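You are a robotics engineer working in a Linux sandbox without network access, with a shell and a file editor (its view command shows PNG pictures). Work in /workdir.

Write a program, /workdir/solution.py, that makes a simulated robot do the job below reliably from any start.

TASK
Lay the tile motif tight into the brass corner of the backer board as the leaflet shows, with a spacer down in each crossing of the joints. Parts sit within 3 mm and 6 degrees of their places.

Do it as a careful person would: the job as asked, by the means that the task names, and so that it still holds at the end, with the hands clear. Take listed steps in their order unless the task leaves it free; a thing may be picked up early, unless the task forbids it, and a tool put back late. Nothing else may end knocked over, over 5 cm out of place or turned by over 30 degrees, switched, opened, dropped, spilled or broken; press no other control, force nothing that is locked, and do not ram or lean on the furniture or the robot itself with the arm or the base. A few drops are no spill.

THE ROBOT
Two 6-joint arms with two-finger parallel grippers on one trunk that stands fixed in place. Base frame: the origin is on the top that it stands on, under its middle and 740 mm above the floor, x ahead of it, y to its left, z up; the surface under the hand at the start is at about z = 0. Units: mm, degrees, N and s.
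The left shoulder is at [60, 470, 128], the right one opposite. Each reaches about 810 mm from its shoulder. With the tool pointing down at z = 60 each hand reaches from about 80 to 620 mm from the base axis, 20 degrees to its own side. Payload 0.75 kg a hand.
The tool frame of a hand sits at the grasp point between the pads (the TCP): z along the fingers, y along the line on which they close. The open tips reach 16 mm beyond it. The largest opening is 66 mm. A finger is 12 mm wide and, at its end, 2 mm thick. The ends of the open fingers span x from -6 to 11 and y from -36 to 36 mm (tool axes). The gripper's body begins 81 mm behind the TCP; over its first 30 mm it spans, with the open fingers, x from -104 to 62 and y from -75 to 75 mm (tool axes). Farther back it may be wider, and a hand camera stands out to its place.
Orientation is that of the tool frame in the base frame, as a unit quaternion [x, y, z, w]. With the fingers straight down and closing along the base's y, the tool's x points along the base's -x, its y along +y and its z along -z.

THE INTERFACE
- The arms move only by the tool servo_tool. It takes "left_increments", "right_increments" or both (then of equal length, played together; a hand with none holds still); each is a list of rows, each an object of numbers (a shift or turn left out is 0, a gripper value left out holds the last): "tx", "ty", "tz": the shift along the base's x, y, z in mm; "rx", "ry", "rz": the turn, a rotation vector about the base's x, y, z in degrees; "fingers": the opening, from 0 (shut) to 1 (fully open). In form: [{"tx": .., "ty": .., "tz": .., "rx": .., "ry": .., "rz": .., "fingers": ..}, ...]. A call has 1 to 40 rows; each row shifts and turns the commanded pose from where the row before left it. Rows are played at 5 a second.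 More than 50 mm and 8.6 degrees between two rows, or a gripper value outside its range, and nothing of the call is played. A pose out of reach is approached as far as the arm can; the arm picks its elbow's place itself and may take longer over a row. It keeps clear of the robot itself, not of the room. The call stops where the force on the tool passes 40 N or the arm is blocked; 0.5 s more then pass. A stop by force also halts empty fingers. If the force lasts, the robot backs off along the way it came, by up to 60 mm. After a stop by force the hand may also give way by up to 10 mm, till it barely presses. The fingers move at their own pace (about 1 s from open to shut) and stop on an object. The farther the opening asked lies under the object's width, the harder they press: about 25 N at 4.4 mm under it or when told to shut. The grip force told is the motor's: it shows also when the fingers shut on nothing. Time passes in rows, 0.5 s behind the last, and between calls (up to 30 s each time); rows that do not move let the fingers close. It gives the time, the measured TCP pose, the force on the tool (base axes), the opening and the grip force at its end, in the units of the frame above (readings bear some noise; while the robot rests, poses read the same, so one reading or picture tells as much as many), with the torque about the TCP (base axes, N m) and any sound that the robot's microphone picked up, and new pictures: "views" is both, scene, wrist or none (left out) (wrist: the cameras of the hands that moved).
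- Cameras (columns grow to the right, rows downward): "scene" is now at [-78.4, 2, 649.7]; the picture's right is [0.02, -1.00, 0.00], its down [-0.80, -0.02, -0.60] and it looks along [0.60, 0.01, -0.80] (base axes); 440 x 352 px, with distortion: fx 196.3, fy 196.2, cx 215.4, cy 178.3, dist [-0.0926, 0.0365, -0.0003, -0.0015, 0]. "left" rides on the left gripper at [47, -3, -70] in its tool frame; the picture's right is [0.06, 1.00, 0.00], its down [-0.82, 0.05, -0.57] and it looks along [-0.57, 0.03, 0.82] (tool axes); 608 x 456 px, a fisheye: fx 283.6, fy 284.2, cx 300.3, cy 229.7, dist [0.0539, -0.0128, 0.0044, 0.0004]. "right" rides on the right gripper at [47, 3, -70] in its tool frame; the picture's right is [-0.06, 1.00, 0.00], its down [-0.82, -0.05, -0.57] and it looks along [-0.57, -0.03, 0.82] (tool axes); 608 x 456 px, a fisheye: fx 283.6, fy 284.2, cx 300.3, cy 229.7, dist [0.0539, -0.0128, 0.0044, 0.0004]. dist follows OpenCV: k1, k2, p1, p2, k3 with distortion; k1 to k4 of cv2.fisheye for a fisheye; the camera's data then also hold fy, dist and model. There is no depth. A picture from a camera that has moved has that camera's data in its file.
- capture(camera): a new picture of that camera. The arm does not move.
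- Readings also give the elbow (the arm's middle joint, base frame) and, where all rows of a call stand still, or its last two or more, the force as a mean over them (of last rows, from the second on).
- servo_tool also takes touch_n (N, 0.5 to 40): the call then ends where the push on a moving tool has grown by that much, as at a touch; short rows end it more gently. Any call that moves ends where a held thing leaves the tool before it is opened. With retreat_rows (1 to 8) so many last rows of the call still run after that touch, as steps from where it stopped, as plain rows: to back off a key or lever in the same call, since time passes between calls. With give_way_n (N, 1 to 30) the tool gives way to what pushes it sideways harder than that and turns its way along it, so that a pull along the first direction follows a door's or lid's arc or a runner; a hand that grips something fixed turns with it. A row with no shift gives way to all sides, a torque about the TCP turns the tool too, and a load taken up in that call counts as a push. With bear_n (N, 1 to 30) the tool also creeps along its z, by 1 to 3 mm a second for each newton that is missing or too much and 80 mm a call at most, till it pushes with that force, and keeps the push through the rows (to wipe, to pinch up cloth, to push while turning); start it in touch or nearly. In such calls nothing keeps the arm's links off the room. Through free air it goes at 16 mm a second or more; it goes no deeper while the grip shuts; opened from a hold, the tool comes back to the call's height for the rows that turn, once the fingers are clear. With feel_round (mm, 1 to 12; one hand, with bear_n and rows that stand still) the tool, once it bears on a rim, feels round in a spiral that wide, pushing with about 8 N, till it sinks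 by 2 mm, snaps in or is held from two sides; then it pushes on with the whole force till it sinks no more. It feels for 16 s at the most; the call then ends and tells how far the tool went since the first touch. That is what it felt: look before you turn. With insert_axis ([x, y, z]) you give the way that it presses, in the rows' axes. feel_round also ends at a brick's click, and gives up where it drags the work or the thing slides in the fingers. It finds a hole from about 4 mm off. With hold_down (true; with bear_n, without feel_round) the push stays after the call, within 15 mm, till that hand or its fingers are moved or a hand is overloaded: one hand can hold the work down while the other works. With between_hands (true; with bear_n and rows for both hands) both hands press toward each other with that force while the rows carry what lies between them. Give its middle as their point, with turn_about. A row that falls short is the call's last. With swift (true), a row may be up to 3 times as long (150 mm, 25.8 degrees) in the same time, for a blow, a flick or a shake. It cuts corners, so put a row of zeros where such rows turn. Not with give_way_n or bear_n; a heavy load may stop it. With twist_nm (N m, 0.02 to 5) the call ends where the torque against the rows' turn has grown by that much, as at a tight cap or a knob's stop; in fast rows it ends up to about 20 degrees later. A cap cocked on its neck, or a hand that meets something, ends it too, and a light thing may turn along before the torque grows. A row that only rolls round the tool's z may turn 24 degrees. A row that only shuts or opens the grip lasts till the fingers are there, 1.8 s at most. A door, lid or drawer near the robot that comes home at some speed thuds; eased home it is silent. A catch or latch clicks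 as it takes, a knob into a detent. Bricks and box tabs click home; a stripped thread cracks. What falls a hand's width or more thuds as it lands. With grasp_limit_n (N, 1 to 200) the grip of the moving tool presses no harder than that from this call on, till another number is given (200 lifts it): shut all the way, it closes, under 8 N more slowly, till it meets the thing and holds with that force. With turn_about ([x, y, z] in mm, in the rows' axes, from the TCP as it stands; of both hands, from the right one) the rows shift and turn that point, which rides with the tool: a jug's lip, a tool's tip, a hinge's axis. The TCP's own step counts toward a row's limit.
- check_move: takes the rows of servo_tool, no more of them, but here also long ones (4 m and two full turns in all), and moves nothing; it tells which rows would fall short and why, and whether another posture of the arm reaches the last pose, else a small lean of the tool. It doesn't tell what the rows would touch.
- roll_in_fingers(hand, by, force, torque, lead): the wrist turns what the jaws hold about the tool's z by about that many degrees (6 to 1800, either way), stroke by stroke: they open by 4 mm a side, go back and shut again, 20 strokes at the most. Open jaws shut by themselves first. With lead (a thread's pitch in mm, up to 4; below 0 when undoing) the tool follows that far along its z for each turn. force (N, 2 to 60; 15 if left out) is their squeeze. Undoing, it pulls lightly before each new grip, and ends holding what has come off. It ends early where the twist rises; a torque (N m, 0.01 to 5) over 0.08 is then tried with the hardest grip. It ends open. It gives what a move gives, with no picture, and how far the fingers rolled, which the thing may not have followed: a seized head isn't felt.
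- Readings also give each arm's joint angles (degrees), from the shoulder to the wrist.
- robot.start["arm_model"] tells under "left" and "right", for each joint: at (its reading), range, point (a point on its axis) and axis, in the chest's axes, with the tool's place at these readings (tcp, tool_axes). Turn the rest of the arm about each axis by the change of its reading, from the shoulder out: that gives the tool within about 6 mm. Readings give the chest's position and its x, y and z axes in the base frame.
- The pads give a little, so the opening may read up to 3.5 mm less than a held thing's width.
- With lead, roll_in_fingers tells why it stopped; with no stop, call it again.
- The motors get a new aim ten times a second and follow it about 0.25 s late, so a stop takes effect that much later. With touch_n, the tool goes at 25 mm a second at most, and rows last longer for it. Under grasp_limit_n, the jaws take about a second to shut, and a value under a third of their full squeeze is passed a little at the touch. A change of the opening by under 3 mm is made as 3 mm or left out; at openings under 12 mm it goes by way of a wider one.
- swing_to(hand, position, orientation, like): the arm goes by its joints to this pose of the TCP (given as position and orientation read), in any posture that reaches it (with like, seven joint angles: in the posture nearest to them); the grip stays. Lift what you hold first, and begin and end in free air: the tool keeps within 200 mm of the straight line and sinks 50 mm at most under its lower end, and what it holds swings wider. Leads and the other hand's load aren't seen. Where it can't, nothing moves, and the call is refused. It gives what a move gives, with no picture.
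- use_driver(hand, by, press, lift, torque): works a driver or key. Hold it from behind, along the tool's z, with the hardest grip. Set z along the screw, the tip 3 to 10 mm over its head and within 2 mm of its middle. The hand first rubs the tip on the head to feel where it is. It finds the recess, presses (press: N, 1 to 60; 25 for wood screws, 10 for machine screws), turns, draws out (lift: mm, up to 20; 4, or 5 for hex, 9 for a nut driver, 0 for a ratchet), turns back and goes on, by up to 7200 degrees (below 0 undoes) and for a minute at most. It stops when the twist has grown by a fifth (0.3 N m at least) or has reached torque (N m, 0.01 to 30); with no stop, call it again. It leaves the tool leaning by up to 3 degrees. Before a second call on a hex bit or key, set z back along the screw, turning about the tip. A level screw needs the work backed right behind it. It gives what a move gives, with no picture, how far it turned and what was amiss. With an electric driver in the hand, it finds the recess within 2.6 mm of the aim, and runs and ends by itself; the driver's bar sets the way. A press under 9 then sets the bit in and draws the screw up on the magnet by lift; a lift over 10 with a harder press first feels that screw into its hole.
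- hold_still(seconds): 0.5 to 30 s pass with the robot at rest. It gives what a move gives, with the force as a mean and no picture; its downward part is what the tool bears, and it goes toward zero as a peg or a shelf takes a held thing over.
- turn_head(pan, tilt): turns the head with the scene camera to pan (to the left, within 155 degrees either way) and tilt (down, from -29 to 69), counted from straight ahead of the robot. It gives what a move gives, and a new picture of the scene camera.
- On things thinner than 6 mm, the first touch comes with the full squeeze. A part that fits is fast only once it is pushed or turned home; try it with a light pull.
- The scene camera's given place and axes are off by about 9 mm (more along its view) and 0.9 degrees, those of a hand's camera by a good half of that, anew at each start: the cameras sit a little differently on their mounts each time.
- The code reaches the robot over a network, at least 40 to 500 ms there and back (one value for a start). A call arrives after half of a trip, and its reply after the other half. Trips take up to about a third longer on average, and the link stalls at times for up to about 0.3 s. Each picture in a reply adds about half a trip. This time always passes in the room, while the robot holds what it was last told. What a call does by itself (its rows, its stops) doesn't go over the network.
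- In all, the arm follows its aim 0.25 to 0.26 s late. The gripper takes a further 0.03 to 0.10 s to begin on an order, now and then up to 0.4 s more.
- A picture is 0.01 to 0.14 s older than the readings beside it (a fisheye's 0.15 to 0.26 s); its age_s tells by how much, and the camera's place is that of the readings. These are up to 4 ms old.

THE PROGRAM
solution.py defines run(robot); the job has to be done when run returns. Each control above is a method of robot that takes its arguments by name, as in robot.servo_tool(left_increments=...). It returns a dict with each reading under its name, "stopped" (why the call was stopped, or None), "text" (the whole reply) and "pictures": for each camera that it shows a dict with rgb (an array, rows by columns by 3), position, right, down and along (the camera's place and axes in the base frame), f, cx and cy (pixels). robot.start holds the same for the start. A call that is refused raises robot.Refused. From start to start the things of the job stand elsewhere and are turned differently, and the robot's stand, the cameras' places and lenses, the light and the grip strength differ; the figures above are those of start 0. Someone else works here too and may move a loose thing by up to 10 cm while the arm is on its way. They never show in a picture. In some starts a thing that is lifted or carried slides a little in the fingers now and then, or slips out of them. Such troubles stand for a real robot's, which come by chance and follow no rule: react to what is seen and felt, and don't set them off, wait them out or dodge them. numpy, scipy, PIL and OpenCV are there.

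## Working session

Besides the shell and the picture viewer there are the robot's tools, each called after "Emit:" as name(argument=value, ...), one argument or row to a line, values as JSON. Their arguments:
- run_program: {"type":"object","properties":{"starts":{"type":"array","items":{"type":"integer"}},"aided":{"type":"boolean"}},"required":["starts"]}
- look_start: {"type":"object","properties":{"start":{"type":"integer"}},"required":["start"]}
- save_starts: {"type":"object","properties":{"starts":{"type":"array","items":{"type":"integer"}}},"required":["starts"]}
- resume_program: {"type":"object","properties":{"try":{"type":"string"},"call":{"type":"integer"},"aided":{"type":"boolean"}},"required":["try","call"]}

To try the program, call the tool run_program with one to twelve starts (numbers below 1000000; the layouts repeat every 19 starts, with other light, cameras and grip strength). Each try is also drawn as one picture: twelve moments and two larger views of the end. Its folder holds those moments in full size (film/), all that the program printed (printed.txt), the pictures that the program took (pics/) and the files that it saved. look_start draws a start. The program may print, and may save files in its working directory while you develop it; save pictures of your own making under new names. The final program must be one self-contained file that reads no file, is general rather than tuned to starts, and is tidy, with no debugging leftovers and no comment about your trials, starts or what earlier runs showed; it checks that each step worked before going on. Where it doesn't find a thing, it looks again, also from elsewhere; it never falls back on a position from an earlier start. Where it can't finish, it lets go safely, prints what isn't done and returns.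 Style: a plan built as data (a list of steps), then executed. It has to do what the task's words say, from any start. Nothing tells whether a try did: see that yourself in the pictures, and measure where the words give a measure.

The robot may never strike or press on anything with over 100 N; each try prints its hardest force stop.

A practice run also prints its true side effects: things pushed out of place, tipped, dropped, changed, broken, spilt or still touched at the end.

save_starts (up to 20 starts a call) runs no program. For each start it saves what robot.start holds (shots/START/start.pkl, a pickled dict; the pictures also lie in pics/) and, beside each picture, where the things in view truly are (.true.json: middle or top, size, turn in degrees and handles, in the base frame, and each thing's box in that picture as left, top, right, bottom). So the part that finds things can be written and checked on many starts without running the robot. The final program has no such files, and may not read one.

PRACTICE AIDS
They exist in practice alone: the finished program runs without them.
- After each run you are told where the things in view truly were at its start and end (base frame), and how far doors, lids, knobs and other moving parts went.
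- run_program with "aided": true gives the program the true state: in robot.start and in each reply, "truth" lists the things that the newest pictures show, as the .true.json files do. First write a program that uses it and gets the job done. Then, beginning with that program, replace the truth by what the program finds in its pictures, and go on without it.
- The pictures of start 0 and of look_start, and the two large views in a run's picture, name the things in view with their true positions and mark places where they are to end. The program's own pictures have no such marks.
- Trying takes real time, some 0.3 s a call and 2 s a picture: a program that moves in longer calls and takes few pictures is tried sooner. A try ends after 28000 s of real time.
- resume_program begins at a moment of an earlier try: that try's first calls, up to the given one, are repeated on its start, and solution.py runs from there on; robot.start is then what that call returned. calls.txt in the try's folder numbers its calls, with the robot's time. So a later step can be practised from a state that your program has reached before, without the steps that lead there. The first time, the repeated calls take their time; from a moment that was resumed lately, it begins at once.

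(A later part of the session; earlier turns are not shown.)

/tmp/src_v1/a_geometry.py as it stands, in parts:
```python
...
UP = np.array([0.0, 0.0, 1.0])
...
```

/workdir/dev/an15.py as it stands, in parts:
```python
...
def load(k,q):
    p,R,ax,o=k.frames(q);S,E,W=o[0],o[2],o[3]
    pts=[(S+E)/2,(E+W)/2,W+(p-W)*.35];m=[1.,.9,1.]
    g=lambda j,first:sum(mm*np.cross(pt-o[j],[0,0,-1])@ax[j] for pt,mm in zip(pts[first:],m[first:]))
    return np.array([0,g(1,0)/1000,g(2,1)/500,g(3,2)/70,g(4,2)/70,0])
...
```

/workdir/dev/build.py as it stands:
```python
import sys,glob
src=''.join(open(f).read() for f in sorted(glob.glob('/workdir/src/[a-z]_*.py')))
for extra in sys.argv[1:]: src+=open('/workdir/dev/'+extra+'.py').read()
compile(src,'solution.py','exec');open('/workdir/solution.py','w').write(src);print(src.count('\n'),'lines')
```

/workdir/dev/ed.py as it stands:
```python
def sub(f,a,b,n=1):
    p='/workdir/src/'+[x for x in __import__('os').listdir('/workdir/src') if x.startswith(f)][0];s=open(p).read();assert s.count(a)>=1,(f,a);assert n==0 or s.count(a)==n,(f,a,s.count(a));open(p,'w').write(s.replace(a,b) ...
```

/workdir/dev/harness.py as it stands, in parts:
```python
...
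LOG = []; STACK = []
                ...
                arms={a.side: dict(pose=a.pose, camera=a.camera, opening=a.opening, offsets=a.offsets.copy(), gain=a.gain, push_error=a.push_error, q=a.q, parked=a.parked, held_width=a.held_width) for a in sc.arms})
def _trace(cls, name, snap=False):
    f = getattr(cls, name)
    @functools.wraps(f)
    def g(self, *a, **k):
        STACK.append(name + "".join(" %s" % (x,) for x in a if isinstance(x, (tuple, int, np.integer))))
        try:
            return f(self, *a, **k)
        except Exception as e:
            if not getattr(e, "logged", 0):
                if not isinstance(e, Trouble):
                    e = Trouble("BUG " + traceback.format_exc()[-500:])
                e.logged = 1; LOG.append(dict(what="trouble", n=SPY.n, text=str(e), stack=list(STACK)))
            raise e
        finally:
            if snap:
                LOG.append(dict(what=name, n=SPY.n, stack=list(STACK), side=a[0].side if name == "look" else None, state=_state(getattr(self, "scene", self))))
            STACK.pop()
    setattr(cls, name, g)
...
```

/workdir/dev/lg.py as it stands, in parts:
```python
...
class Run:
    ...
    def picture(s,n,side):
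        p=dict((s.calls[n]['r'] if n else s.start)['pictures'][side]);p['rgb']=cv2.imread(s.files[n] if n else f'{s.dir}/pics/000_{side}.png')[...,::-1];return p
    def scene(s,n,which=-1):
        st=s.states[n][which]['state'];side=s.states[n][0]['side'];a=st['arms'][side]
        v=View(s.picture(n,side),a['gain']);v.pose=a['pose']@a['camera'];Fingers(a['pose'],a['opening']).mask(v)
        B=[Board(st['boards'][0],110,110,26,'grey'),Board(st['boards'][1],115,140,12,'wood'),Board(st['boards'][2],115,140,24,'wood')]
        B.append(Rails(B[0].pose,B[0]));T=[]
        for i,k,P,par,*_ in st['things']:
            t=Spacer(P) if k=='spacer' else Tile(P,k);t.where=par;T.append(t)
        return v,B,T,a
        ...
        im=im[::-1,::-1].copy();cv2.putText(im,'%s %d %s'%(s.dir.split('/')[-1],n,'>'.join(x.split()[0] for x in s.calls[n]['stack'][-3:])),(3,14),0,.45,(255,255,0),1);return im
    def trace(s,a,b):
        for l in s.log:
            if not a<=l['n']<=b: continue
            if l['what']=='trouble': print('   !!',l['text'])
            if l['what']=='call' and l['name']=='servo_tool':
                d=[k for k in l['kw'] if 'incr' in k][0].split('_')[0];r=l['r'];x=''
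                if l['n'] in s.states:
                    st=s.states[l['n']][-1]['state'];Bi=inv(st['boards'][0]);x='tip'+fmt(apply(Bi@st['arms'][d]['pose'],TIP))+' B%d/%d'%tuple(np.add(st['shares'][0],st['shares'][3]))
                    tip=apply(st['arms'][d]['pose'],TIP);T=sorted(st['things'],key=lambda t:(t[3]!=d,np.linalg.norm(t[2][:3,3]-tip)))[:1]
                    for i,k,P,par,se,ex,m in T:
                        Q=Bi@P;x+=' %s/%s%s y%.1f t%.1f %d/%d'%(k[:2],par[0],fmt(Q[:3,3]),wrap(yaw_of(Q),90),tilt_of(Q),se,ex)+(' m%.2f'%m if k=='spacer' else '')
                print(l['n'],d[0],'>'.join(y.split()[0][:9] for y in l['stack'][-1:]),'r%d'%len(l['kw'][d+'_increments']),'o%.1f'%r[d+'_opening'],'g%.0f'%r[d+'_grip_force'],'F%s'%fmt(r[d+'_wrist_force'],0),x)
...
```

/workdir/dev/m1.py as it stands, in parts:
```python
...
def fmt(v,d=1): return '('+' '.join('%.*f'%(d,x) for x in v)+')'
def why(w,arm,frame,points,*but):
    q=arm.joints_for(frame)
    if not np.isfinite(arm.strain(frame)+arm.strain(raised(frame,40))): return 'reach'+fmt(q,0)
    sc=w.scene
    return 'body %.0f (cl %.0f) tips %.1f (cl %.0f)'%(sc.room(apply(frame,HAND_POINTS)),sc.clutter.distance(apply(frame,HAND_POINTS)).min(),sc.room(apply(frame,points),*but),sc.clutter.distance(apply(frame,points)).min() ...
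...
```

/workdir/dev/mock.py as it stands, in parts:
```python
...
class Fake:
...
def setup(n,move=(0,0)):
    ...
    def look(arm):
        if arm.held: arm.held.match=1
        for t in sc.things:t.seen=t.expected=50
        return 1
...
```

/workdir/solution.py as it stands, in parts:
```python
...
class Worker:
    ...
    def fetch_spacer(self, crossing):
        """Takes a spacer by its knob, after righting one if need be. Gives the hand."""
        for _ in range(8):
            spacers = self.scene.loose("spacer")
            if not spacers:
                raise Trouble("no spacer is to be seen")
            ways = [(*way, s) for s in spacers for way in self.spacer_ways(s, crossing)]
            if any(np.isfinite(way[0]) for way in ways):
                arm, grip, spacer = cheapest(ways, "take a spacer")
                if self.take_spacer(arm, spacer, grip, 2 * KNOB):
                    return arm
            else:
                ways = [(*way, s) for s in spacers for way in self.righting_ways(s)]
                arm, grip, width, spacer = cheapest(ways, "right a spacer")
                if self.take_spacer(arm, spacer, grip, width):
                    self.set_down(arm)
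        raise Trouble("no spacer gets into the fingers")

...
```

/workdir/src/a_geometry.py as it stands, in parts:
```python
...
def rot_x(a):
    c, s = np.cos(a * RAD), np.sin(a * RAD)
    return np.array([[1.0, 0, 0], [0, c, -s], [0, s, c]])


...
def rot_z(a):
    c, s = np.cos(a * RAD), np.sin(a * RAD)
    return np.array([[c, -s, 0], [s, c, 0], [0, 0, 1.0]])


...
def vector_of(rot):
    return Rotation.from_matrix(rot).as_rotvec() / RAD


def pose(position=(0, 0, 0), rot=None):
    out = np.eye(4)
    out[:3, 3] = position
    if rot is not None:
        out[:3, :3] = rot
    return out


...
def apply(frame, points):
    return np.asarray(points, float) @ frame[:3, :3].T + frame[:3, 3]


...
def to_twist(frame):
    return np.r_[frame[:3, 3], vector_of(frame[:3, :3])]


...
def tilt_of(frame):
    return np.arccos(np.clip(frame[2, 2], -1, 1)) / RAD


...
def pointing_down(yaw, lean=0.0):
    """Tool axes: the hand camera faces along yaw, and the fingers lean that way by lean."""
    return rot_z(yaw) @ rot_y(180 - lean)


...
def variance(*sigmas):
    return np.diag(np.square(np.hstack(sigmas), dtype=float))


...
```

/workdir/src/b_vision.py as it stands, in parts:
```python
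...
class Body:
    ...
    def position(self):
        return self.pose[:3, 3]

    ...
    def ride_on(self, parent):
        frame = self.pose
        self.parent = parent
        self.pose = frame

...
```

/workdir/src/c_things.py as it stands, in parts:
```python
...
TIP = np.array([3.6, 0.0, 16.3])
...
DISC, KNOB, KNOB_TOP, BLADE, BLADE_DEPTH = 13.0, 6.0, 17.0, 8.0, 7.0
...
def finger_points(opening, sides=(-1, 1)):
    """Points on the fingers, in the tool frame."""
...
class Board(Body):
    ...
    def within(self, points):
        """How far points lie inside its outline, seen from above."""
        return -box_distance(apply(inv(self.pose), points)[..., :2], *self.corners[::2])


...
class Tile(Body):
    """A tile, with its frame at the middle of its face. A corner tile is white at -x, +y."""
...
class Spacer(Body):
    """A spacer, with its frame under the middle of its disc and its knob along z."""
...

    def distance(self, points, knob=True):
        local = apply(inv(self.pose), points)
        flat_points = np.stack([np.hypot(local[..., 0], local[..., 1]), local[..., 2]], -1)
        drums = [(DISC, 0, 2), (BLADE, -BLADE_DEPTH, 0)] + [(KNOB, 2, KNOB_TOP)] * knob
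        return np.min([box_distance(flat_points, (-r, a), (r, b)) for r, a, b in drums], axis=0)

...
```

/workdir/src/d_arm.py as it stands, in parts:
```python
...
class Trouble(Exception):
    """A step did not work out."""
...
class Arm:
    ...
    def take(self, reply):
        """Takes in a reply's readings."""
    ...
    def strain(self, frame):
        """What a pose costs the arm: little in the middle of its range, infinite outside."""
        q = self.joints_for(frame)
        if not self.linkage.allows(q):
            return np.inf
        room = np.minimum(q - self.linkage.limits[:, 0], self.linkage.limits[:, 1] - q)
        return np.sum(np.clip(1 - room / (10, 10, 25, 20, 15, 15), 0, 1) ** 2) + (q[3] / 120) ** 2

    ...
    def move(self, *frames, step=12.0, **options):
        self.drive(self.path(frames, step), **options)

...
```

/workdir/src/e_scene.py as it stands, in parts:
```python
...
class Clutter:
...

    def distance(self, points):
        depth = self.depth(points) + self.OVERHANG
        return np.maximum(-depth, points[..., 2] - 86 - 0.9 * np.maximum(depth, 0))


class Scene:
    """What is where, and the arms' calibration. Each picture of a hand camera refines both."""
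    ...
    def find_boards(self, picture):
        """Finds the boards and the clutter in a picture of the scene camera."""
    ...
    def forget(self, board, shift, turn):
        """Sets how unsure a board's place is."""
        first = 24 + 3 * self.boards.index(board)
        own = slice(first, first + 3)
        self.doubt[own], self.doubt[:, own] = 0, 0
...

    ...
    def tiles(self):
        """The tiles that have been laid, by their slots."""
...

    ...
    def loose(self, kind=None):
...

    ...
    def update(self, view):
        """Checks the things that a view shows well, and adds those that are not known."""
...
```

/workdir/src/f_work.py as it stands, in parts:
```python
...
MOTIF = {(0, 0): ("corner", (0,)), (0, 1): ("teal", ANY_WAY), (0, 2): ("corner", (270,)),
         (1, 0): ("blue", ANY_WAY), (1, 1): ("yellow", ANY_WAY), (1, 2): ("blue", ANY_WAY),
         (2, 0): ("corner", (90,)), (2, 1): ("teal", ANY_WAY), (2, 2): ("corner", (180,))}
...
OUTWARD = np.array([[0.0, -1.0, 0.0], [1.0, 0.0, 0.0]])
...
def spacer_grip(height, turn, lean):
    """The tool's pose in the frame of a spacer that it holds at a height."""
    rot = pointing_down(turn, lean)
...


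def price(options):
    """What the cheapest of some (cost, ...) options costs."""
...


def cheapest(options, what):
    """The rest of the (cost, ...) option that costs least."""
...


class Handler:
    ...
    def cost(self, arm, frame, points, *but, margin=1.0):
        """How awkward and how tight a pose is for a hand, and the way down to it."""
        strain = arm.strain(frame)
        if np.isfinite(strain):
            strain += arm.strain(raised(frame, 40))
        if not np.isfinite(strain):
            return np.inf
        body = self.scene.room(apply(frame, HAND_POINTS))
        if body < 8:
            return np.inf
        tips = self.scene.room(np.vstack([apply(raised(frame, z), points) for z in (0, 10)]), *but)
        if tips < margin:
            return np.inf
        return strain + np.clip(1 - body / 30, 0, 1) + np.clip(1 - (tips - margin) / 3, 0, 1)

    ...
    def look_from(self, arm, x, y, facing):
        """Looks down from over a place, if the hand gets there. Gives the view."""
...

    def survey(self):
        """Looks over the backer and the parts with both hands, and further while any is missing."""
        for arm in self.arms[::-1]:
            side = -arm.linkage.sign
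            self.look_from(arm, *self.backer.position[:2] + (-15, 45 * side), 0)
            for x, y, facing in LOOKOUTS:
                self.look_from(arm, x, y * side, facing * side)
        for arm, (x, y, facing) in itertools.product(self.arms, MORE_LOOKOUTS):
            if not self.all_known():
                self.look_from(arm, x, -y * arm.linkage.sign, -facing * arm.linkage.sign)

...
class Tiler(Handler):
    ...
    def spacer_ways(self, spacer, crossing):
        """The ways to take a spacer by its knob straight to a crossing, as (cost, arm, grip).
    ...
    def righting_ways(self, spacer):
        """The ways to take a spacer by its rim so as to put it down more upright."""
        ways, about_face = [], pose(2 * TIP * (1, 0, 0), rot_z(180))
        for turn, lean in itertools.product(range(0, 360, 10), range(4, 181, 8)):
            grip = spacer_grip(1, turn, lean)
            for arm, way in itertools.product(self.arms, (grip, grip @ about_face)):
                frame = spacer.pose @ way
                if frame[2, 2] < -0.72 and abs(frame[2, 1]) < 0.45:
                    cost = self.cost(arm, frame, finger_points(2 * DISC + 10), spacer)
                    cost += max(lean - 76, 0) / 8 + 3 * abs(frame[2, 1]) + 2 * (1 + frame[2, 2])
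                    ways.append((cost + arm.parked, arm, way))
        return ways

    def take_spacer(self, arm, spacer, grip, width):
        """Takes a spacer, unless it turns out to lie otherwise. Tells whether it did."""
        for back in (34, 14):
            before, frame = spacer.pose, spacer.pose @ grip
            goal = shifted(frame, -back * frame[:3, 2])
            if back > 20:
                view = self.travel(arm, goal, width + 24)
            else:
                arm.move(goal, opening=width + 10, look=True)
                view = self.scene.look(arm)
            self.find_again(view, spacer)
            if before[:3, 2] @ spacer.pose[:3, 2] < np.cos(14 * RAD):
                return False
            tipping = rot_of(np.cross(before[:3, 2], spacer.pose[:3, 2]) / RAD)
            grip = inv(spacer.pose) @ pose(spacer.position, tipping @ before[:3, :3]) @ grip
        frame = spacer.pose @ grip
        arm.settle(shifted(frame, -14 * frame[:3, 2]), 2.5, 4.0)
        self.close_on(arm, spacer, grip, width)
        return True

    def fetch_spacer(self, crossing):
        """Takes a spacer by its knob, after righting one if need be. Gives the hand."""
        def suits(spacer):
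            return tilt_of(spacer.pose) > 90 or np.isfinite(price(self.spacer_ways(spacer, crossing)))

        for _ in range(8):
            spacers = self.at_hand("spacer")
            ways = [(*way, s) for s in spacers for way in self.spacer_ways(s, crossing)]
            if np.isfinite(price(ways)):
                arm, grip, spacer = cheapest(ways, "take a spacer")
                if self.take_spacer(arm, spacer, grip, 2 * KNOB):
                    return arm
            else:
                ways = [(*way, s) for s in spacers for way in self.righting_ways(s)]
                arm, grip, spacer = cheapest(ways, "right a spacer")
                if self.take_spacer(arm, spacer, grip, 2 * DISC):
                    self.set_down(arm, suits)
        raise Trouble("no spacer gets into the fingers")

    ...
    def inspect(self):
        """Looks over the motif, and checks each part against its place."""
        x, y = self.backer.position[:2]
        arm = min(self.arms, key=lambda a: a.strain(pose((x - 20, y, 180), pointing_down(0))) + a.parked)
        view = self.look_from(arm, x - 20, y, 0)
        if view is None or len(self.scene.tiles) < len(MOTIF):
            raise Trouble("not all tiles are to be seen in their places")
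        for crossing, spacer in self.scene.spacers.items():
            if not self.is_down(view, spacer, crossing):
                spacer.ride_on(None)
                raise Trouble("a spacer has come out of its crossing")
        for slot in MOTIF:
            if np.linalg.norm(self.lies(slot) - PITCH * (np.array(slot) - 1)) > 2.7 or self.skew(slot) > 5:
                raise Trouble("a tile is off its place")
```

```bash
cd /workdir; cat > dev/m3.py <<'E'
exec(open('/workdir/dev/m1.py').read().split("for a in sys")[0])
import collections
for a in sys.argv[1:]:
    n,i=map(int,a.split(','));rb,w=setup(n);sp=w.scene.loose('spacer')[i];print(n,fmt(sp.position),tilt_of(sp.pose),fmt(sp.pose[:3,2],2))
    arm=w.arms[1];about_face=pose(2 * TIP * (1, 0, 0), rot_z(180))
    for turn, lean in itertools.product(range(0, 360, 20), range(4, 181, 16)):
        grip = spacer_grip(1, turn, lean)
        for way in (grip,grip@about_face):
            frame=sp.pose@way
            if frame[2, 2] < -0.8 and abs(frame[2, 1]) < 0.45: print(turn,lean,fmt(frame[:3,2],2),fmt(frame[:3,1],2),why(w,arm,frame,finger_points(36),sp))
E
python3 dev/m3.py 4,3 7,2
```

```text
4 (505.7 -329.8 9.4) 44.0 (-0.54 -0.43 0.72)
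280 20 (0.23 0.44 -0.87) (0.19 -0.90 -0.40) body 26 (cl 43) tips -2.7 (cl 49)
280 20 (0.23 0.44 -0.87) (-0.19 0.90 0.40) body 28 (cl 44) tips -2.5 (cl 49)
280 36 (-0.04 0.40 -0.92) (0.19 -0.90 -0.40) body 39 (cl 39) tips -1.5 (cl 49)
280 36 (-0.04 0.40 -0.92) (-0.19 0.90 0.40) body 40 (cl 40) tips -1.5 (cl 44)
280 52 (-0.31 0.33 -0.89) (0.19 -0.90 -0.40) reach(8 40 74 22 83 167)
280 52 (-0.31 0.33 -0.89) (-0.19 0.90 0.40) body 29 (cl 29) tips -2.3 (cl 34)
300 20 (0.27 0.33 -0.91) (0.46 -0.87 -0.18) body 36 (cl 37) tips -5.8 (cl 39)
300 20 (0.27 0.33 -0.91) (-0.46 0.87 0.18) body 30 (cl 37) tips -4.5 (cl 34)
300 36 (0.02 0.21 -0.98) (0.46 -0.87 -0.18) body 32 (cl 32) tips -2.9 (cl 29)
300 36 (0.02 0.21 -0.98) (-0.46 0.87 0.18) body 29 (cl 29) tips -2.6 (cl 24)
300 52 (-0.22 0.08 -0.97) (0.46 -0.87 -0.18) body 20 (cl 20) tips -1.4 (cl 19)
300 52 (-0.22 0.08 -0.97) (-0.46 0.87 0.18) body 13 (cl 13) tips -0.6 (cl 9)
300 68 (-0.45 -0.05 -0.89) (0.46 -0.87 -0.18) body -5 (cl -5) tips 0.5 (cl 4)
300 68 (-0.45 -0.05 -0.89) (-0.46 0.87 0.18) body -113 (cl -113) tips -1.0 (cl -1)
320 20 (0.34 0.23 -0.91) (0.67 -0.74 0.06) body 29 (cl 29) tips -10.1 (cl 39)
320 20 (0.34 0.23 -0.91) (-0.67 0.74 -0.06) body 32 (cl 40) tips -8.9 (cl 34)
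320 36 (0.14 0.05 -0.99) (0.67 -0.74 0.06) body 14 (cl 14) tips -8.7 (cl 29)
320 36 (0.14 0.05 -0.99) (-0.67 0.74 -0.06) body 9 (cl 9) tips -7.8 (cl 22)
320 52 (-0.06 -0.14 -0.99) (0.67 -0.74 0.06) body -1 (cl -1) tips -6.2 (cl 17)
320 52 (-0.06 -0.14 -0.99) (-0.67 0.74 -0.06) body -44 (cl -44) tips -6.2 (cl 7)
320 68 (-0.27 -0.32 -0.91) (0.67 -0.74 0.06) body -48 (cl -48) tips -4.8 (cl 2)
320 68 (-0.27 -0.32 -0.91) (-0.67 0.74 -0.06) body -103 (cl -103) tips -8.0 (cl -8)
340 20 (0.43 0.16 -0.89) (0.80 -0.52 0.29) body 27 (cl 27) tips -12.0 (cl 44)
340 20 (0.43 0.16 -0.89) (-0.80 0.52 -0.29) body 28 (cl 42) tips -11.5 (cl 39)
340 36 (0.29 -0.08 -0.95) (0.80 -0.52 0.29) body 9 (cl 9) tips -11.1 (cl 34)
340 36 (0.29 -0.08 -0.95) (-0.80 0.52 -0.29) body 15 (cl 15) tips -10.8 (cl 27)
340 52 (0.14 -0.31 -0.94) (0.80 -0.52 0.29) body -6 (cl -6) tips -11.0 (cl 22)
340 52 (0.14 -0.31 -0.94) (-0.80 0.52 -0.29) body -50 (cl -50) tips -9.9 (cl 12)
340 68 (-0.02 -0.52 -0.85) (0.80 -0.52 0.29) body -52 (cl -52) tips -9.8 (cl 7)
340 68 (-0.02 -0.52 -0.85) (-0.80 0.52 -0.29) body -93 (cl -93) tips -8.7 (cl 2)
7 (480.1 -223.3 9.4) 44.0 (-0.22 0.66 0.72)
280 20 (0.33 -0.37 -0.87) (-0.91 0.14 -0.40) body 2 (cl 2) tips -11.5 (cl -3)
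280 20 (0.33 -0.37 -0.87) (0.91 -0.14 0.40) body 11 (cl 11) tips -11.6 (cl -3)
280 36 (0.39 -0.10 -0.92) (-0.91 0.14 -0.40) body 26 (cl 26) tips -11.0 (cl 2)
280 36 (0.39 -0.10 -0.92) (0.91 -0.14 0.40) body 27 (cl 27) tips -11.1 (cl 7)
280 52 (0.42 0.17 -0.89) (-0.91 0.14 -0.40) body 18 (cl 29) tips -11.3 (cl 7)
280 52 (0.42 0.17 -0.89) (0.91 -0.14 0.40) body 20 (cl 33) tips -11.8 (cl 9)
300 20 (0.21 -0.37 -0.91) (-0.98 -0.12 -0.18) body -13 (cl -13) tips -11.8 (cl -8)
300 20 (0.21 -0.37 -0.91) (0.98 0.12 0.18) body -9 (cl -9) tips -10.9 (cl -8)
300 36 (0.19 -0.10 -0.98) (-0.98 -0.12 -0.18) body 3 (cl 3) tips -10.5 (cl -7)
300 36 (0.19 -0.10 -0.98) (0.98 0.12 0.18) body 5 (cl 5) tips -10.5 (cl -8)
300 52 (0.16 0.18 -0.97) (-0.98 -0.12 -0.18) body 9 (cl 9) tips -10.2 (cl -3)
300 52 (0.16 0.18 -0.97) (0.98 0.12 0.18) body 22 (cl 22) tips -10.2 (cl -1)
300 68 (0.11 0.44 -0.89) (-0.98 -0.12 -0.18) body 24 (cl 28) tips -11.3 (cl 4)
300 68 (0.11 0.44 -0.89) (0.98 0.12 0.18) body 22 (cl 22) tips -11.2 (cl 4)
320 20 (0.10 -0.40 -0.91) (-0.93 -0.37 0.06) body -27 (cl -27) tips -18.0 (cl -18)
320 20 (0.10 -0.40 -0.91) (0.93 0.37 -0.06) body -23 (cl -23) tips -18.5 (cl -19)
320 36 (-0.01 -0.15 -0.99) (-0.93 -0.37 0.06) body -28 (cl -28) tips -16.6 (cl -17)
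320 36 (-0.01 -0.15 -0.99) (0.93 0.37 -0.06) body -26 (cl -26) tips -19.3 (cl -19)
320 52 (-0.11 0.11 -0.99) (-0.93 -0.37 0.06) body -17 (cl -17) tips -18.0 (cl -18)
320 52 (-0.11 0.11 -0.99) (0.93 0.37 -0.06) body -23 (cl -23) tips -16.0 (cl -16)
320 68 (-0.20 0.36 -0.91) (-0.93 -0.37 0.06) body 6 (cl 6) tips -11.0 (cl -11)
320 68 (-0.20 0.36 -0.91) (0.93 0.37 -0.06) body 10 (cl 10) tips -7.0 (cl -1)
340 20 (-0.00 -0.45 -0.89) (-0.77 -0.57 0.29) body -48 (cl -48) tips -28.0 (cl -28)
340 20 (-0.00 -0.45 -0.89) (0.77 0.57 -0.29) body -54 (cl -54) tips -38.0 (cl -38)
340 36 (-0.18 -0.25 -0.95) (-0.77 -0.57 0.29) body -63 (cl -63) tips -43.0 (cl -43)
340 36 (-0.18 -0.25 -0.95) (0.77 0.57 -0.29) body -71 (cl -71) tips -38.0 (cl -38)
340 52 (-0.34 -0.02 -0.94) (-0.77 -0.57 0.29) body -58 (cl -58) tips -43.0 (cl -43)
340 52 (-0.34 -0.02 -0.94) (0.77 0.57 -0.29) body -68 (cl -68) tips -43.0 (cl -43)
340 68 (-0.48 0.21 -0.85) (-0.77 -0.57 0.29) body -54 (cl -54) tips -38.0 (cl -38)
340 68 (-0.48 0.21 -0.85) (0.77 0.57 -0.29) body -63 (cl -63) tips -43.0 (cl -43)
```

```bash
cd /workdir; python3 - <<'E'
exec(open('/workdir/dev/ed.py').read())
sub('f','''        """The ways to take a spacer by its rim so as to put it down more upright."""
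        ways, about_face = [], pose(2 * TIP * (1, 0, 0), rot_z(180))
        for turn, lean in itertools.product(range(0, 360, 10), range(4, 181, 8)):
            grip = spacer_grip(1, turn, lean)
            for arm, way in itertools.product(self.arms, (grip, grip @ about_face)):
                frame = spacer.pose @ way
                if frame[2, 2] < -0.72 and abs(frame[2, 1]) < 0.45:
                    cost = self.cost(arm, frame, finger_points(2 * DISC + 10), spacer)
                    cost += max(lean - 76, 0) / 8 + 3 * abs(frame[2, 1]) + 2 * (1 + frame[2, 2])
                    ways.append((cost + arm.parked, arm, way))
        return ways
''','''        """The ways to take a spacer so as to put it down better, as (cost, arm, grip, width)."""
        ways, about_face = [], pose(2 * TIP * (1, 0, 0), rot_z(180))
        for height, width, most in ((1, 2 * DISC, 180), (11, 2 * KNOB, 76)):
            points = finger_points(width + 8)
            for turn, lean in itertools.product(range(0, 360, 10), range(4, most + 1, 8)):
                grip = spacer_grip(height, turn, lean)
                for arm, way in itertools.product(self.arms, (grip, grip @ about_face)):
                    frame = spacer.pose @ way
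                    if frame[2, 2] < -0.7 and abs(frame[2, 1]) < 0.6:
                        cost = self.cost(arm, frame, points, spacer, margin=-0.5)
                        cost += max(lean - 76, 0) / 8 + 3 * abs(frame[2, 1]) + 2 * (1 + frame[2, 2])
                        ways.append((cost + arm.parked, arm, way, width))
        return ways
''')
sub('f','''                arm, grip, spacer = cheapest(ways, "right a spacer")
                if self.take_spacer(arm, spacer, grip, 2 * DISC):''','''                arm, grip, width, spacer = cheapest(ways, "right a spacer")
                if self.take_spacer(arm, spacer, grip, width):''')
sub('f','arm.move(goal, opening=width + 10, look=True)','arm.move(goal, opening=width + 9, look=True)')
sub('c','''    def distance(self, points, knob=True):''','''    def distance(self, points):''')
sub('c','''[(DISC, 0, 2), (BLADE, -BLADE_DEPTH, 0)] + [(KNOB, 2, KNOB_TOP)] * knob''','''[(DISC, 0, 2), (BLADE, -BLADE_DEPTH, 0), (KNOB, 2, KNOB_TOP)]''')
E
cat > dev/m4.py <<'E'
exec(open('/workdir/dev/m1.py').read().split("for a in sys")[0])
for n in map(int,sys.argv[1:]):
    rb,w=setup(n);sc=w.scene
    for slot in MOTIF:
        t=Tile(sc.backer.pose@pose((np.array(slot)-1)*53@OUTWARD+UP*36),'blue');t.ride_on(sc.backer);t.slot=slot;sc.things.append(t)
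    for sp in sc.loose('spacer'):
        if sp.position[2]>23 and tilt_of(sp.pose)<1: continue
        c=apply(sp.pose,(0,0,5));P=sp.pose;out=''
        for a in range(0,360,30):
            R=rot_z(a)@P[:3,:3];sp.pose=pose(c-5*R[:,2],R)
            if min(b.distance(apply(sp.pose,sp.vertices)).min() for b in sc.boards)<-1.5: out+='  - ';continue
            d=price(w.spacer_ways(sp,(0,0)))
            if np.isfinite(d): out+='  D ';continue
            ways=w.righting_ways(sp);out+='%3.0f%s'%(price(ways),'k' if np.isfinite(price(ways)) and cheapest(ways,'')[2]<20 else 'r')
        sp.pose=P
        print(n,fmt(c,0),'%3.0f'%tilt_of(P),'edge %3.0f'%-sc.boards[2].within(c),out)
E
(python3 dev/m4.py 0 1 2 3 4 5 6 7 8 > /tmp/a.txt 2>&1 &  python3 dev/m4.py 9 10 11 12 13 14 15 16 17 18 > /tmp/b.txt 2>&1; wait); cat /tmp/a.txt /tmp/b.txt
```

```text
0 (408 -398 13)  44 edge  14   D   D   D   0r  D   D   1k  D   D   D   D   D 
0 (489 -240 13)  54 edge  15   D   D   D   0k  1k  2kinfr  4r  1r  1r  D   D 
1 (482 -305 13)  44 edge  17   D   D   1k  D   D   D   D   D   D   D   D   1k
2 (472 -424 13)  44 edge  33   D   D   D   D   D   D   D   D   D   D   D   0k
4 (381 -453 12)   0 edge  13   D   D   D   D   D   D   D   D   D   D   D   D 
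4 (571 -422 10) 116 edge  81   4r  2r  1r  1r  2r  2r  1r  1r  1r  1r  3r  4r
4 (503 -332 13)  44 edge  13   2r  D   D   D   D   D   D   1k  2kinfr  1r  0r
5 (464 -227 12) 180 edge  41   9r  9r  9r  9r  9r  9r  9r  9r  9r  9r  9r  9r
6 (369 -392 10) 116 edge  56   2r  2r  2r  1r  1r  1r  1r  1r  1r  1r  1r  1r
6 (440 -231 13)  44 edge  17   D   D   D   D   1k  1r  D   1r  D   D   D   D 
7 (479 -220 13)  44 edge  14 infrinfr  2r  1r  2k  D   1k  D   D   0k  1k  2k
8 (428 -94 13)  44 edge  16   D   D   D   D   D   D   1r  1k  1k  D   D   D 
8 (503 -231 13)  44 edge  13   D   D   D   D   D   2kinfrinfr  1r  D   2r  D 
8 (153 -276 10) 116 edge  57   1r  2r  2r  2r  2r  1r  1r  1r  1r  2r  3r  2r
9 (164 -353 13)  53 edge  13   D   D   3k  D   D   D   D   D   D   D   D   D 
9 (467 -212 10) 116 edge  27   2r  3r  1r  1r  1r  4r  6r  6r  5r  4r  2r  2r
9 (307 -356 13)  44 edge  16   D   D   D   D   D   D   D   D   D   D   D   D 
9 (453 -336 12)   0 edge  13   D   D   D   D   D   D   D   D   D   D   D   D 
10 (476 -372 10) 117 edge  36   1r  2r  2r  2r  2r  2r  1r  1r  1r  1r  1r  1r
10 (398 -414 10) 116 edge  24   1r  1r  2r  4r  3r  2r  3r  4r  3r  2r  1r  1r
10 (356 -424 10) 117 edge  34   2r  2r  1r  1r  1r  1r  1r  2r  2r  2r  2r  2r
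11 (358 -392 10) 116 edge  52   1r  1r  1r  2r  2r  2r  1r  1r  1r  1r  1r  1r
12 (169 -158 10) 116 edge  41   2r  1r  1r  1r  1r  1r  2r  2r  2r  2r  2r  2r
12 (531 -245 13)  44 edge  41   0k  D   D   D   D   D   D   D   D   D   D   D 
13 (445 -156 13)  44 edge  19   D   1k  D   D   0k  D   D   D   D   D   D   D 
14 (470 -405 12)   0 edge  15   D   D   D   D   D   D   D   D   D   D   D   D 
15 (386 -438 10) 116 edge  48   2r  2r  2r  1r  1r  1r  1r  1r  1r  2r  1r  1r
17 (499 -369 10) 116 edge  24   2r  3r  1k  1r  1r  2r  2r  1r  1r  3r  3r  2r
17 (442 -396 13)  44 edge  15   D   D   D   D   D   D   D   D   D   D   0r  D 
18 (504 -254 10) 116 edge  82   1r  1r  1r  1r  2r  3r  3r  1r  1r  2r  2r  2r
```

```bash
cd /workdir; python3 - <<'E'
exec(open('/workdir/dev/ed.py').read())
sub('f','return strain + np.clip(1 - body / 30, 0, 1) + np.clip(1 - (tips - margin) / 3, 0, 1)','return strain + max(1 - body / 30, 0) + 1.4 * max(1 - tips / 4, 0) ** 2')
sub('f','self.cost(arm, frame, points, spacer, margin=-0.5)','self.cost(arm, frame, points, spacer, margin=-3.5)')
E
python3 dev/m4.py 0 4 7 8; cat dev/t1.py dev/t2.py dev/t3.py
```

```text
0 (408 -398 13)  44 edge  14   D   D   D   0r  D   D   1k  D   D   D   D   D 
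0 (489 -240 13)  54 edge  15   D   D   D   0k  2k  2k  4k  4r  2r  1r  D   D 
4 (381 -453 12)   0 edge  13   D   D   D   D   D   D   D   D   D   D   D   D 
4 (571 -422 10) 116 edge  81   4r  2r  1r  1r  2r  2r  1r  1r  1r  1r  3r  4r
4 (503 -332 13)  44 edge  13   2k  D   D   D   D   D   D   2k  3k  4k  1r  0r
7 (479 -220 13)  44 edge  14   3k  5k  2k  1r  2k  D   2k  D   D   0k  2k  3k
8 (428 -94 13)  44 edge  16   D   D   D   D   D   D   1r  2k  1k  D   D   D 
8 (503 -231 13)  44 edge  13   D   D   D   D   D   2k  3k  4r  1r  D   2k  D 
8 (153 -276 10) 116 edge  57   1r  2r  2r  2r  2r  1r  1r  1r  1r  3r  3r  2r
exec(open('/workdir/dev/dbg.py').read())
import time
class Fake: pass
def replay(run):
    D=pickle.load(open(f'/workdir/runs/{run}/log.pkl','rb'));rb=Fake();rb.start=D['start']
    sc=Scene(rb);sc.find_boards(rb.start['pictures']['scene'])
    for l in D['log']:
        r=l['r']
        for arm in sc.arms:
            if arm.side in (r.get('pictures') or {}) and arm.side==l['side']:
                arm.take(r);yield sc,arm,r
if __name__=='__main__':
  for run in sys.argv[1:]:
    ims=[]
    for sc,arm,r in replay(run):
        t=time.time();p0=arm.pose;v=sc.look(arm);t=time.time()-t
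        tb=[t for t in r['truth'] if t['name']=='backer board']
        e=np.r_[sc.backer.position[:2]-tb[0]['centre'][:2],wrap(yaw_of(sc.backer.pose)-tb[0].get('yaw',0))] if tb else ''
        if any(sc.missing(b) for b in sc.boards) or t>.15 or abs(step_between(p0,arm.pose)).max()>3: print(run,len(ims),arm.side[0],'%.1fs'%t,'step',step_between(p0,arm.pose),[(b.seen,b.expected) for b in sc.fixtures],e)
        ims.append(draw(v,sc.fixtures,text=str(len(ims))))
    show('a',tile_up(ims[:24],6,304))
exec(open('/workdir/dev/t1.py').read().split("if __name__")[0])
ims=[]
for a in sys.argv[1:]:
    run,ks=a.split(':');ks=list(map(int,ks.split(',')))
    for i,(sc,arm,r) in enumerate(replay(run)):
        v=sc.look(arm)
        if i in ks: ims.append(draw(v,sc.fixtures,text=a+' %d'%i,mask=True))
        if i>=max(ks):break
show('a',tile_up(ims,2))
exec(open('/workdir/dev/t1.py').read().split("if __name__")[0])
def near(th,truth,sc):
    tb=[t for t in truth if t['name']=='backer board'][0]
    G=flat(*tb['centre'][:2],0,tb['yaw'])@inv(sc.backer.pose);P=G@th.pose
    c=apply(P,(0,0,5 if th.kind=='spacer' else -5))
    C=[t for t in truth if 'board' not in t['name'] and ('spacer' in t['name'])==(th.kind=='spacer')]
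    t=min(C,key=lambda t:np.linalg.norm(c-t['centre']));return t,c-t['centre'],P
for run in sys.argv[1:]:
    TR={}
    for i,(sc,arm,r) in enumerate(replay(run)):
        if not TR: TR={(t['name'],tuple(t['centre'])):t for t in truth_of(int(run.split('start')[1])) if t['name']!='backer board'}
        for t in r['truth']:
            if t['name']=='backer board': TR['b']=t
        if 'b' not in TR: continue
        sc.things=[];v=sc.look(arm);t0=time.time();sc.discover(v);out=[]
        for th in sc.things:
            t,e,P=near(th,list(TR.values()),sc);dt=tilt_of(P)-t['tilt']
            bad=np.linalg.norm(e)>6 or abs(dt)>6 or (th.kind=='corner')!=('corner' in t['name'])
            out.append(th.kind[0] if not bad else '[%s e%s tilt %.0f/%d sc%.1f m%.2f s%.2f]'%(th.kind,e.round(),tilt_of(P),t['tilt'],v.scale_at(th.position),getattr(th,'match',0),th.share))
        print(run,i,arm.side[0],'%.1fs'%(time.time()-t0),' '.join(out))
```

```bash
cd /workdir; cat > dev/r1.py <<'E'
exec(open('/workdir/dev/lg.py').read().split('if __name__')[0])
import time
def rebuild(R,n):
    class Rb: start=dict(R.start,pictures={d:R.picture(0,d) for d in('left','right')})
    sc=Scene(Rb);c=[k for k,l in R.calls.items() if l['name']=='capture'][0];sc.find_boards(R.picture(c,'scene'))
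    st=R.states[n][0]['state']
    for b,P in zip(sc.boards,st['boards']): b.pose=P;sc.forget(b,1,.3)
    sc.doubt[:24,:24]*=.02
    for a in sc.arms:
        x=st['arms'][a.side];a.offsets=x['offsets'].copy();a.camera=x['camera'];a.gain=x['gain'];a.pose=x['pose']
    for i,k,P,par,*_ in st['things']:
        t=Spacer(P) if k=='spacer' else Tile(P,k);sc.things.append(t)
        if par=='backer': t.ride_on(sc.backer);t.slot=(i,);t.doubt=variance(1,1,0,0,0,1)
        elif par!='loose': a=sc.arms[par=='right'];t.ride_on(a);a.held=t
    return sc
if __name__=='__main__':
  for x in sys.argv[1:]:
    run,ab=x.split('@');a,b=map(int,ab.split('-'));R=Run(run);ns=[n for n in sorted(R.states) if a<=n<=b and R.states[n][0]['side']];sc=rebuild(R,ns[0])
    for n in ns:
        side=R.states[n][0]['side'];arm=sc.arms[side=='right'];arm.take(dict(R.calls[n]['r'],pictures={side:R.picture(n,side)}))
        if arm.held and arm.grip_force<5: arm.held.ride_on(None);arm.held=None
        t0=time.time();v=sc.look(arm);o=''
        if arm.held: h=arm.held;o='held %s %s m%.2f %d/%d'%(h.kind,fmt(to_twist(h.local)[:3])+fmt(vector_of(h.local[:3,:3]@rot_x(180))),h.match,h.seen,h.expected)
        else: sc.update(v);o=' '.join(t.kind[0] for t in sc.loose())
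        print(run,n,side[0],'%.1fs'%(time.time()-t0),o,'|',' '.join(fmt(t.local[:2,3])+'%.0f'%(10*t.share) for t in list(sc.tiles.values())[-3:]))
E
python3 dev/r1.py 008:1@3-30 008:0@34-42 008:6@304-327
```

```text
008:1 4 r 1.1s b b s s | 
008:1 5 r 0.9s b b s s c t s | 
008:1 6 r 1.6s b b c t s s s | 
008:1 7 r 0.9s b b c t s s s s | 
008:1 9 l 1.2s b c t s s s s b c | 
008:1 10 l 1.1s b c t s s s s b c c c t | 
008:1 11 l 0.1s b c t s s s s c c b c t | 
008:1 12 l 0.2s b c t s s s s c c b c t y | 
008:1 13 l 0.1s b c t s s s s c b c y c t | 
008:1 14 l 0.1s b c t s s s s c b c y t c | 
008:1 17 l 0.9s b c t s s s s c b c y t | 
008:1 18 l 1.1s b c t s s s s c b c y t | 
008:1 19 l 0.7s b c t s s s s c b c y t | 
008:1 20 l 0.7s b c t s s s s c b c y t c | 
008:1 21 l 0.5s b c t s s s s c b c y t c | 
008:1 22 l 0.5s b c t s s s s c b c y t c | 
008:1 23 l 0.1s b c t s s s s c b c y t c | 
008:1 24 l 0.1s b c t s s s s c b c y t c | 
008:1 26 l 0.6s b c t s s s s c b c t c y | 
008:1 27 l 0.6s b c t s s s s c b c t c y c | 
008:1 28 l 0.4s b c t s s s s c b c t c y c | 
008:1 30 l 0.5s b c t s s s s c c t c y b c | 
008:0 34 r 0.1s held corner (4.3 -0.5 9.3)(1.1 2.1 179.6) m0.89 144/162 | 
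008:0 35 r 0.1s held corner (3.7 -0.3 9.8)(-1.1 -1.5 -179.8) m0.83 136/164 | 
008:0 36 r 0.0s held corner (3.8 -0.3 9.7)(-1.2 -1.5 -179.9) m0.84 137/163 | 
008:0 37 r 0.5s held corner (2.6 0.1 10.8)(-2.3 -0.9 -179.9) m0.88 140/162 | 
008:0 38 r 0.4s held corner (2.6 0.2 10.8)(-2.2 -0.9 -179.9) m0.84 136/161 | 
008:0 39 r 0.5s held corner (2.1 0.2 10.6)(-8.4 -0.2 -179.8) m0.65 103/159 | 
008:0 41 r 0.0s held corner (2.4 -0.1 10.6)(-8.0 0.0 -179.8) m0.65 104/159 | 
008:0 42 r 0.0s held corner (2.6 -0.1 10.5)(-7.6 0.1 -179.5) m0.73 115/158 | 
008:6 304 r 0.3s held spacer (6.7 0.1 19.4)(14.3 5.0 139.0) m0.87 47/57 | (-53.3 -53.3)0 (-1.9 -54.2)0 (53.3 -54.0)0
008:6 305 r 0.1s held spacer (6.7 0.1 19.4)(14.2 5.0 139.0) m0.91 43/56 | (-53.8 -53.2)10 (-0.8 -53.9)10 (53.7 -54.2)9
008:6 306 r 0.3s held spacer (6.8 0.1 19.4)(14.2 5.0 139.0) m0.84 44/58 | (-53.8 -53.4)9 (-0.8 -54.0)10 (53.7 -54.2)0
008:6 307 r 0.1s held spacer (6.8 0.1 19.4)(14.3 5.1 139.0) m0.94 40/57 | (-53.8 -53.4)4 (-0.8 -54.1)10 (53.7 -54.2)8
008:6 308 r 0.1s held spacer (6.8 0.1 19.4)(14.3 5.0 139.0) m0.92 40/57 | (-53.8 -53.4)6 (-0.7 -54.1)10 (53.7 -54.2)7
008:6 309 r 0.1s held spacer (6.8 0.1 19.4)(14.3 5.1 139.0) m0.91 39/56 | (-53.8 -53.4)8 (-0.8 -54.0)10 (53.7 -54.2)0
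008:6 310 r 0.1s held spacer (6.7 0.1 19.4)(14.3 5.1 139.1) m0.91 36/56 | (-53.8 -53.4)8 (-0.7 -54.0)10 (53.7 -54.2)0
008:6 311 r 0.1s held spacer (6.7 0.1 19.4)(14.4 5.1 139.1) m0.90 34/56 | (-53.8 -53.4)6 (-0.8 -54.0)10 (53.7 -54.2)10
008:6 312 r 0.1s held spacer (6.7 0.1 19.3)(14.4 5.1 139.1) m0.91 33/56 | (-53.8 -53.3)7 (-0.8 -54.0)10 (53.7 -54.1)10
008:6 313 r 0.1s held spacer (6.7 0.1 19.3)(14.4 5.1 139.1) m0.90 32/56 | (-53.8 -53.3)8 (-0.8 -54.0)10 (53.7 -54.1)0
008:6 314 r 0.1s held spacer (6.7 0.1 19.3)(14.5 5.1 139.1) m0.91 35/56 | (-53.8 -53.3)5 (-0.7 -54.0)10 (53.7 -54.2)10
008:6 315 r 0.1s held spacer (6.7 0.1 19.3)(14.5 5.1 139.1) m0.90 35/56 | (-53.8 -53.3)8 (-0.8 -54.0)10 (53.7 -54.2)0
008:6 316 r 0.1s held spacer (6.7 0.1 19.3)(14.5 5.1 139.2) m0.92 38/56 | (-53.8 -53.3)8 (-0.8 -54.0)10 (53.7 -54.2)0
008:6 317 r 0.1s held spacer (6.7 0.2 19.2)(14.6 5.1 139.2) m0.91 34/56 | (-53.8 -53.3)8 (-0.8 -54.0)10 (53.7 -54.2)0
008:6 318 r 0.1s held spacer (6.7 0.2 19.3)(14.5 5.2 139.2) m0.92 35/56 | (-53.8 -53.3)8 (-0.9 -54.0)10 (53.7 -54.2)0
008:6 319 r 0.1s held spacer (6.7 0.2 19.2)(14.6 5.2 139.2) m0.91 36/56 | (-53.8 -53.3)6 (-0.8 -54.0)10 (53.5 -54.2)10
008:6 320 r 0.1s held spacer (6.7 0.1 19.2)(14.6 5.2 139.3) m0.93 35/56 | (-53.9 -53.3)5 (-0.8 -54.1)10 (53.5 -54.2)0
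008:6 321 r 0.1s held spacer (6.6 0.1 19.2)(14.7 5.2 139.3) m0.92 32/56 | (-53.8 -53.3)6 (-0.8 -54.1)10 (53.5 -54.2)10
008:6 322 r 0.1s held spacer (6.6 0.1 19.1)(14.7 5.2 139.3) m0.93 34/56 | (-53.8 -53.3)7 (-0.8 -54.0)10 (53.5 -54.2)0
008:6 323 r 0.1s held spacer (6.5 0.1 19.1)(14.8 5.3 139.3) m0.93 33/56 | (-53.8 -53.3)7 (-0.8 -54.1)10 (53.5 -54.2)0
008:6 324 r 0.1s held spacer (6.5 0.1 19.1)(14.8 5.3 139.3) m0.93 33/56 | (-53.8 -53.3)6 (-0.8 -54.0)10 (53.5 -54.2)0
008:6 325 r 0.1s held spacer (6.5 0.1 19.1)(14.8 5.3 139.3) m0.93 35/56 | (-53.8 -53.3)7 (-0.8 -54.0)10 (53.5 -54.2)0
008:6 326 r 0.1s held spacer (6.5 0.1 19.1)(14.8 5.3 139.3) m0.91 34/56 | (-53.8 -53.3)6 (-0.8 -54.0)10 (53.5 -54.2)0
008:6 327 r 0.1s held spacer (6.5 0.1 19.1)(14.8 5.3 139.3) m0.93 33/56 | (-53.8 -53.3)6 (-0.8 -54.0)10 (53.6 -54.2)10
```

```bash
cd /workdir; python3 - <<'E'
p='dev/harness.py';s=open(p).read()
s=s.replace('''def _trace(cls''','''import io
class _P(pickle.Pickler):
    def persistent_id(s, o):
        if isinstance(o, type) and o.__name__ in ("Tiler", "Scene", "Arm", "Servo", "Linkage", "Clutter", "Board", "Rails", "Tile", "Spacer"): return o.__name__
        if o is SPY: return "robot"
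        if isinstance(o, np.ndarray) and o.size > 5000: return "big%d" % o.ndim
def _freeze(sc):
    b = io.BytesIO(); _P(b, 4).dump(sc); return b.getvalue()
def _trace(cls''')
s=s.replace('''        try:
            return f(self, *a, **k)''','''        if name == "look": LOG.append(dict(what="before", n=SPY.n + (a[0].picture is None), side=a[0].side, scene=_freeze(self)))
        try:
            return f(self, *a, **k)''')
open(p,'w').write(s)
p='dev/lg.py';s=open(p).read()
s=s.replace('''    def trace(s,a,b):''','''    def thaw(s,n):
        "the scene as it was just before the look at call n: (scene, arm)"
        import io
        l=[l for l in s.log if l['what']=='before' and l['n']==n][0];run=s
        class U(pickle.Unpickler):
            def persistent_load(u,x): return None if x in('robot','big3') else run.states[n][0]['state']['clutter'][0] if x=='big2' else globals()[x]
        sc=U(io.BytesIO(l['scene'])).load();arm=sc.arms[l['side']=='right'];arm.take(dict(s.calls[n]['r'],pictures={arm.side:s.picture(n,arm.side)}));return sc,arm
    def trace(s,a,b):''')
open(p,'w').write(s)
E
python3 dev/mock.py 7 4 8 3,0,80 1,-60,-70; python3 dev/build.py harness
```

```text
   check the motif not all tiles are to be seen in their places
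7 sim 618 s, 313 calls, 196 pics, cpu 11 lc0 rt0 rc0 lb0 ly0 rb0 lc0 lt0 lc15 rs0 rs0 rs0 rs54 rs54
4 sim 646 s, 326 calls, 203 pics, cpu 11 lc0 rt0 rc0 lb22 ly0 rb0 lc0 lt0 rc0 rs0 rs0 rs54 rs54 rs116 rs54
8 sim 614 s, 313 calls, 196 pics, cpu 9 rc0 rt0 lc0 rb0 ly0 lb0 lc18 lt0 lc0 rs54 rs0 rs54 rs116 rs54
   lay the yellow tile in row 2, column 2 no hand can take a yellow tile
3,0,80 sim 185 s, 95 calls, 62 pics, cpu 3 lc0 lt19 lc0 lb21
1,-60,-70 sim 622 s, 308 calls, 189 pics, cpu 9 lc0 rt0 rc0 rb0 ly17 lb0 lc19 lt0 lc0 rs0 rs0 rs0 rs54
2102 lines
```

```bash
cd /workdir; python3 - <<'E'
exec(open('/workdir/dev/ed.py').read())
sub('f','''    def survey(self):''','''    def look_at_backer(self, arm):
        """Looks at the backer from as nearly above it as a hand gets. Gives the view."""
        for aside in (30, 60, 90, 120, 160):
            view = self.look_from(arm, *self.backer.position[:2] - (20, aside * arm.linkage.sign), 0)
            if view:
                return view
        raise Trouble("the backer board is out of reach")

    def survey(self):''')
sub('f','''            self.look_from(arm, *self.backer.position[:2] + (-15, 45 * side), 0)
''','''            self.look_at_backer(arm)
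''')
sub('f','''        x, y = self.backer.position[:2]
        arm = min(self.arms, key=lambda a: a.strain(pose((x - 20, y, 180), pointing_down(0))) + a.parked)
        view = self.look_from(arm, x - 20, y, 0)
        if view is None or len(self.scene.tiles) < len(MOTIF):''','''        view = self.look_at_backer(
            min(self.arms, key=lambda arm: 80 * arm.parked + arm.linkage.sign * self.backer.position[1]))
        if len(self.scene.tiles) < len(MOTIF):''')
E
python3 dev/mock.py 7 13 15; python3 dev/build.py harness
```

```text
7 sim 624 s, 315 calls, 197 pics, cpu 10 lc0 rt0 rc0 lb0 ly0 rb0 lc0 lt0 lc15 rs0 rs0 rs0 rs54 rs54
13 sim 588 s, 304 calls, 190 pics, cpu 8 lc0 lt0 lc0 lb0 ly0 rb0 lc0 rt0 rc0 rs0 rs0 rs0 rs54
15 sim 608 s, 313 calls, 197 pics, cpu 10 lc0 rt0 rc0 lb0 ly0 rb0 lc0 lt0 lc0 rs0 rs0 rs0 rs116 rs54
2109 lines
```

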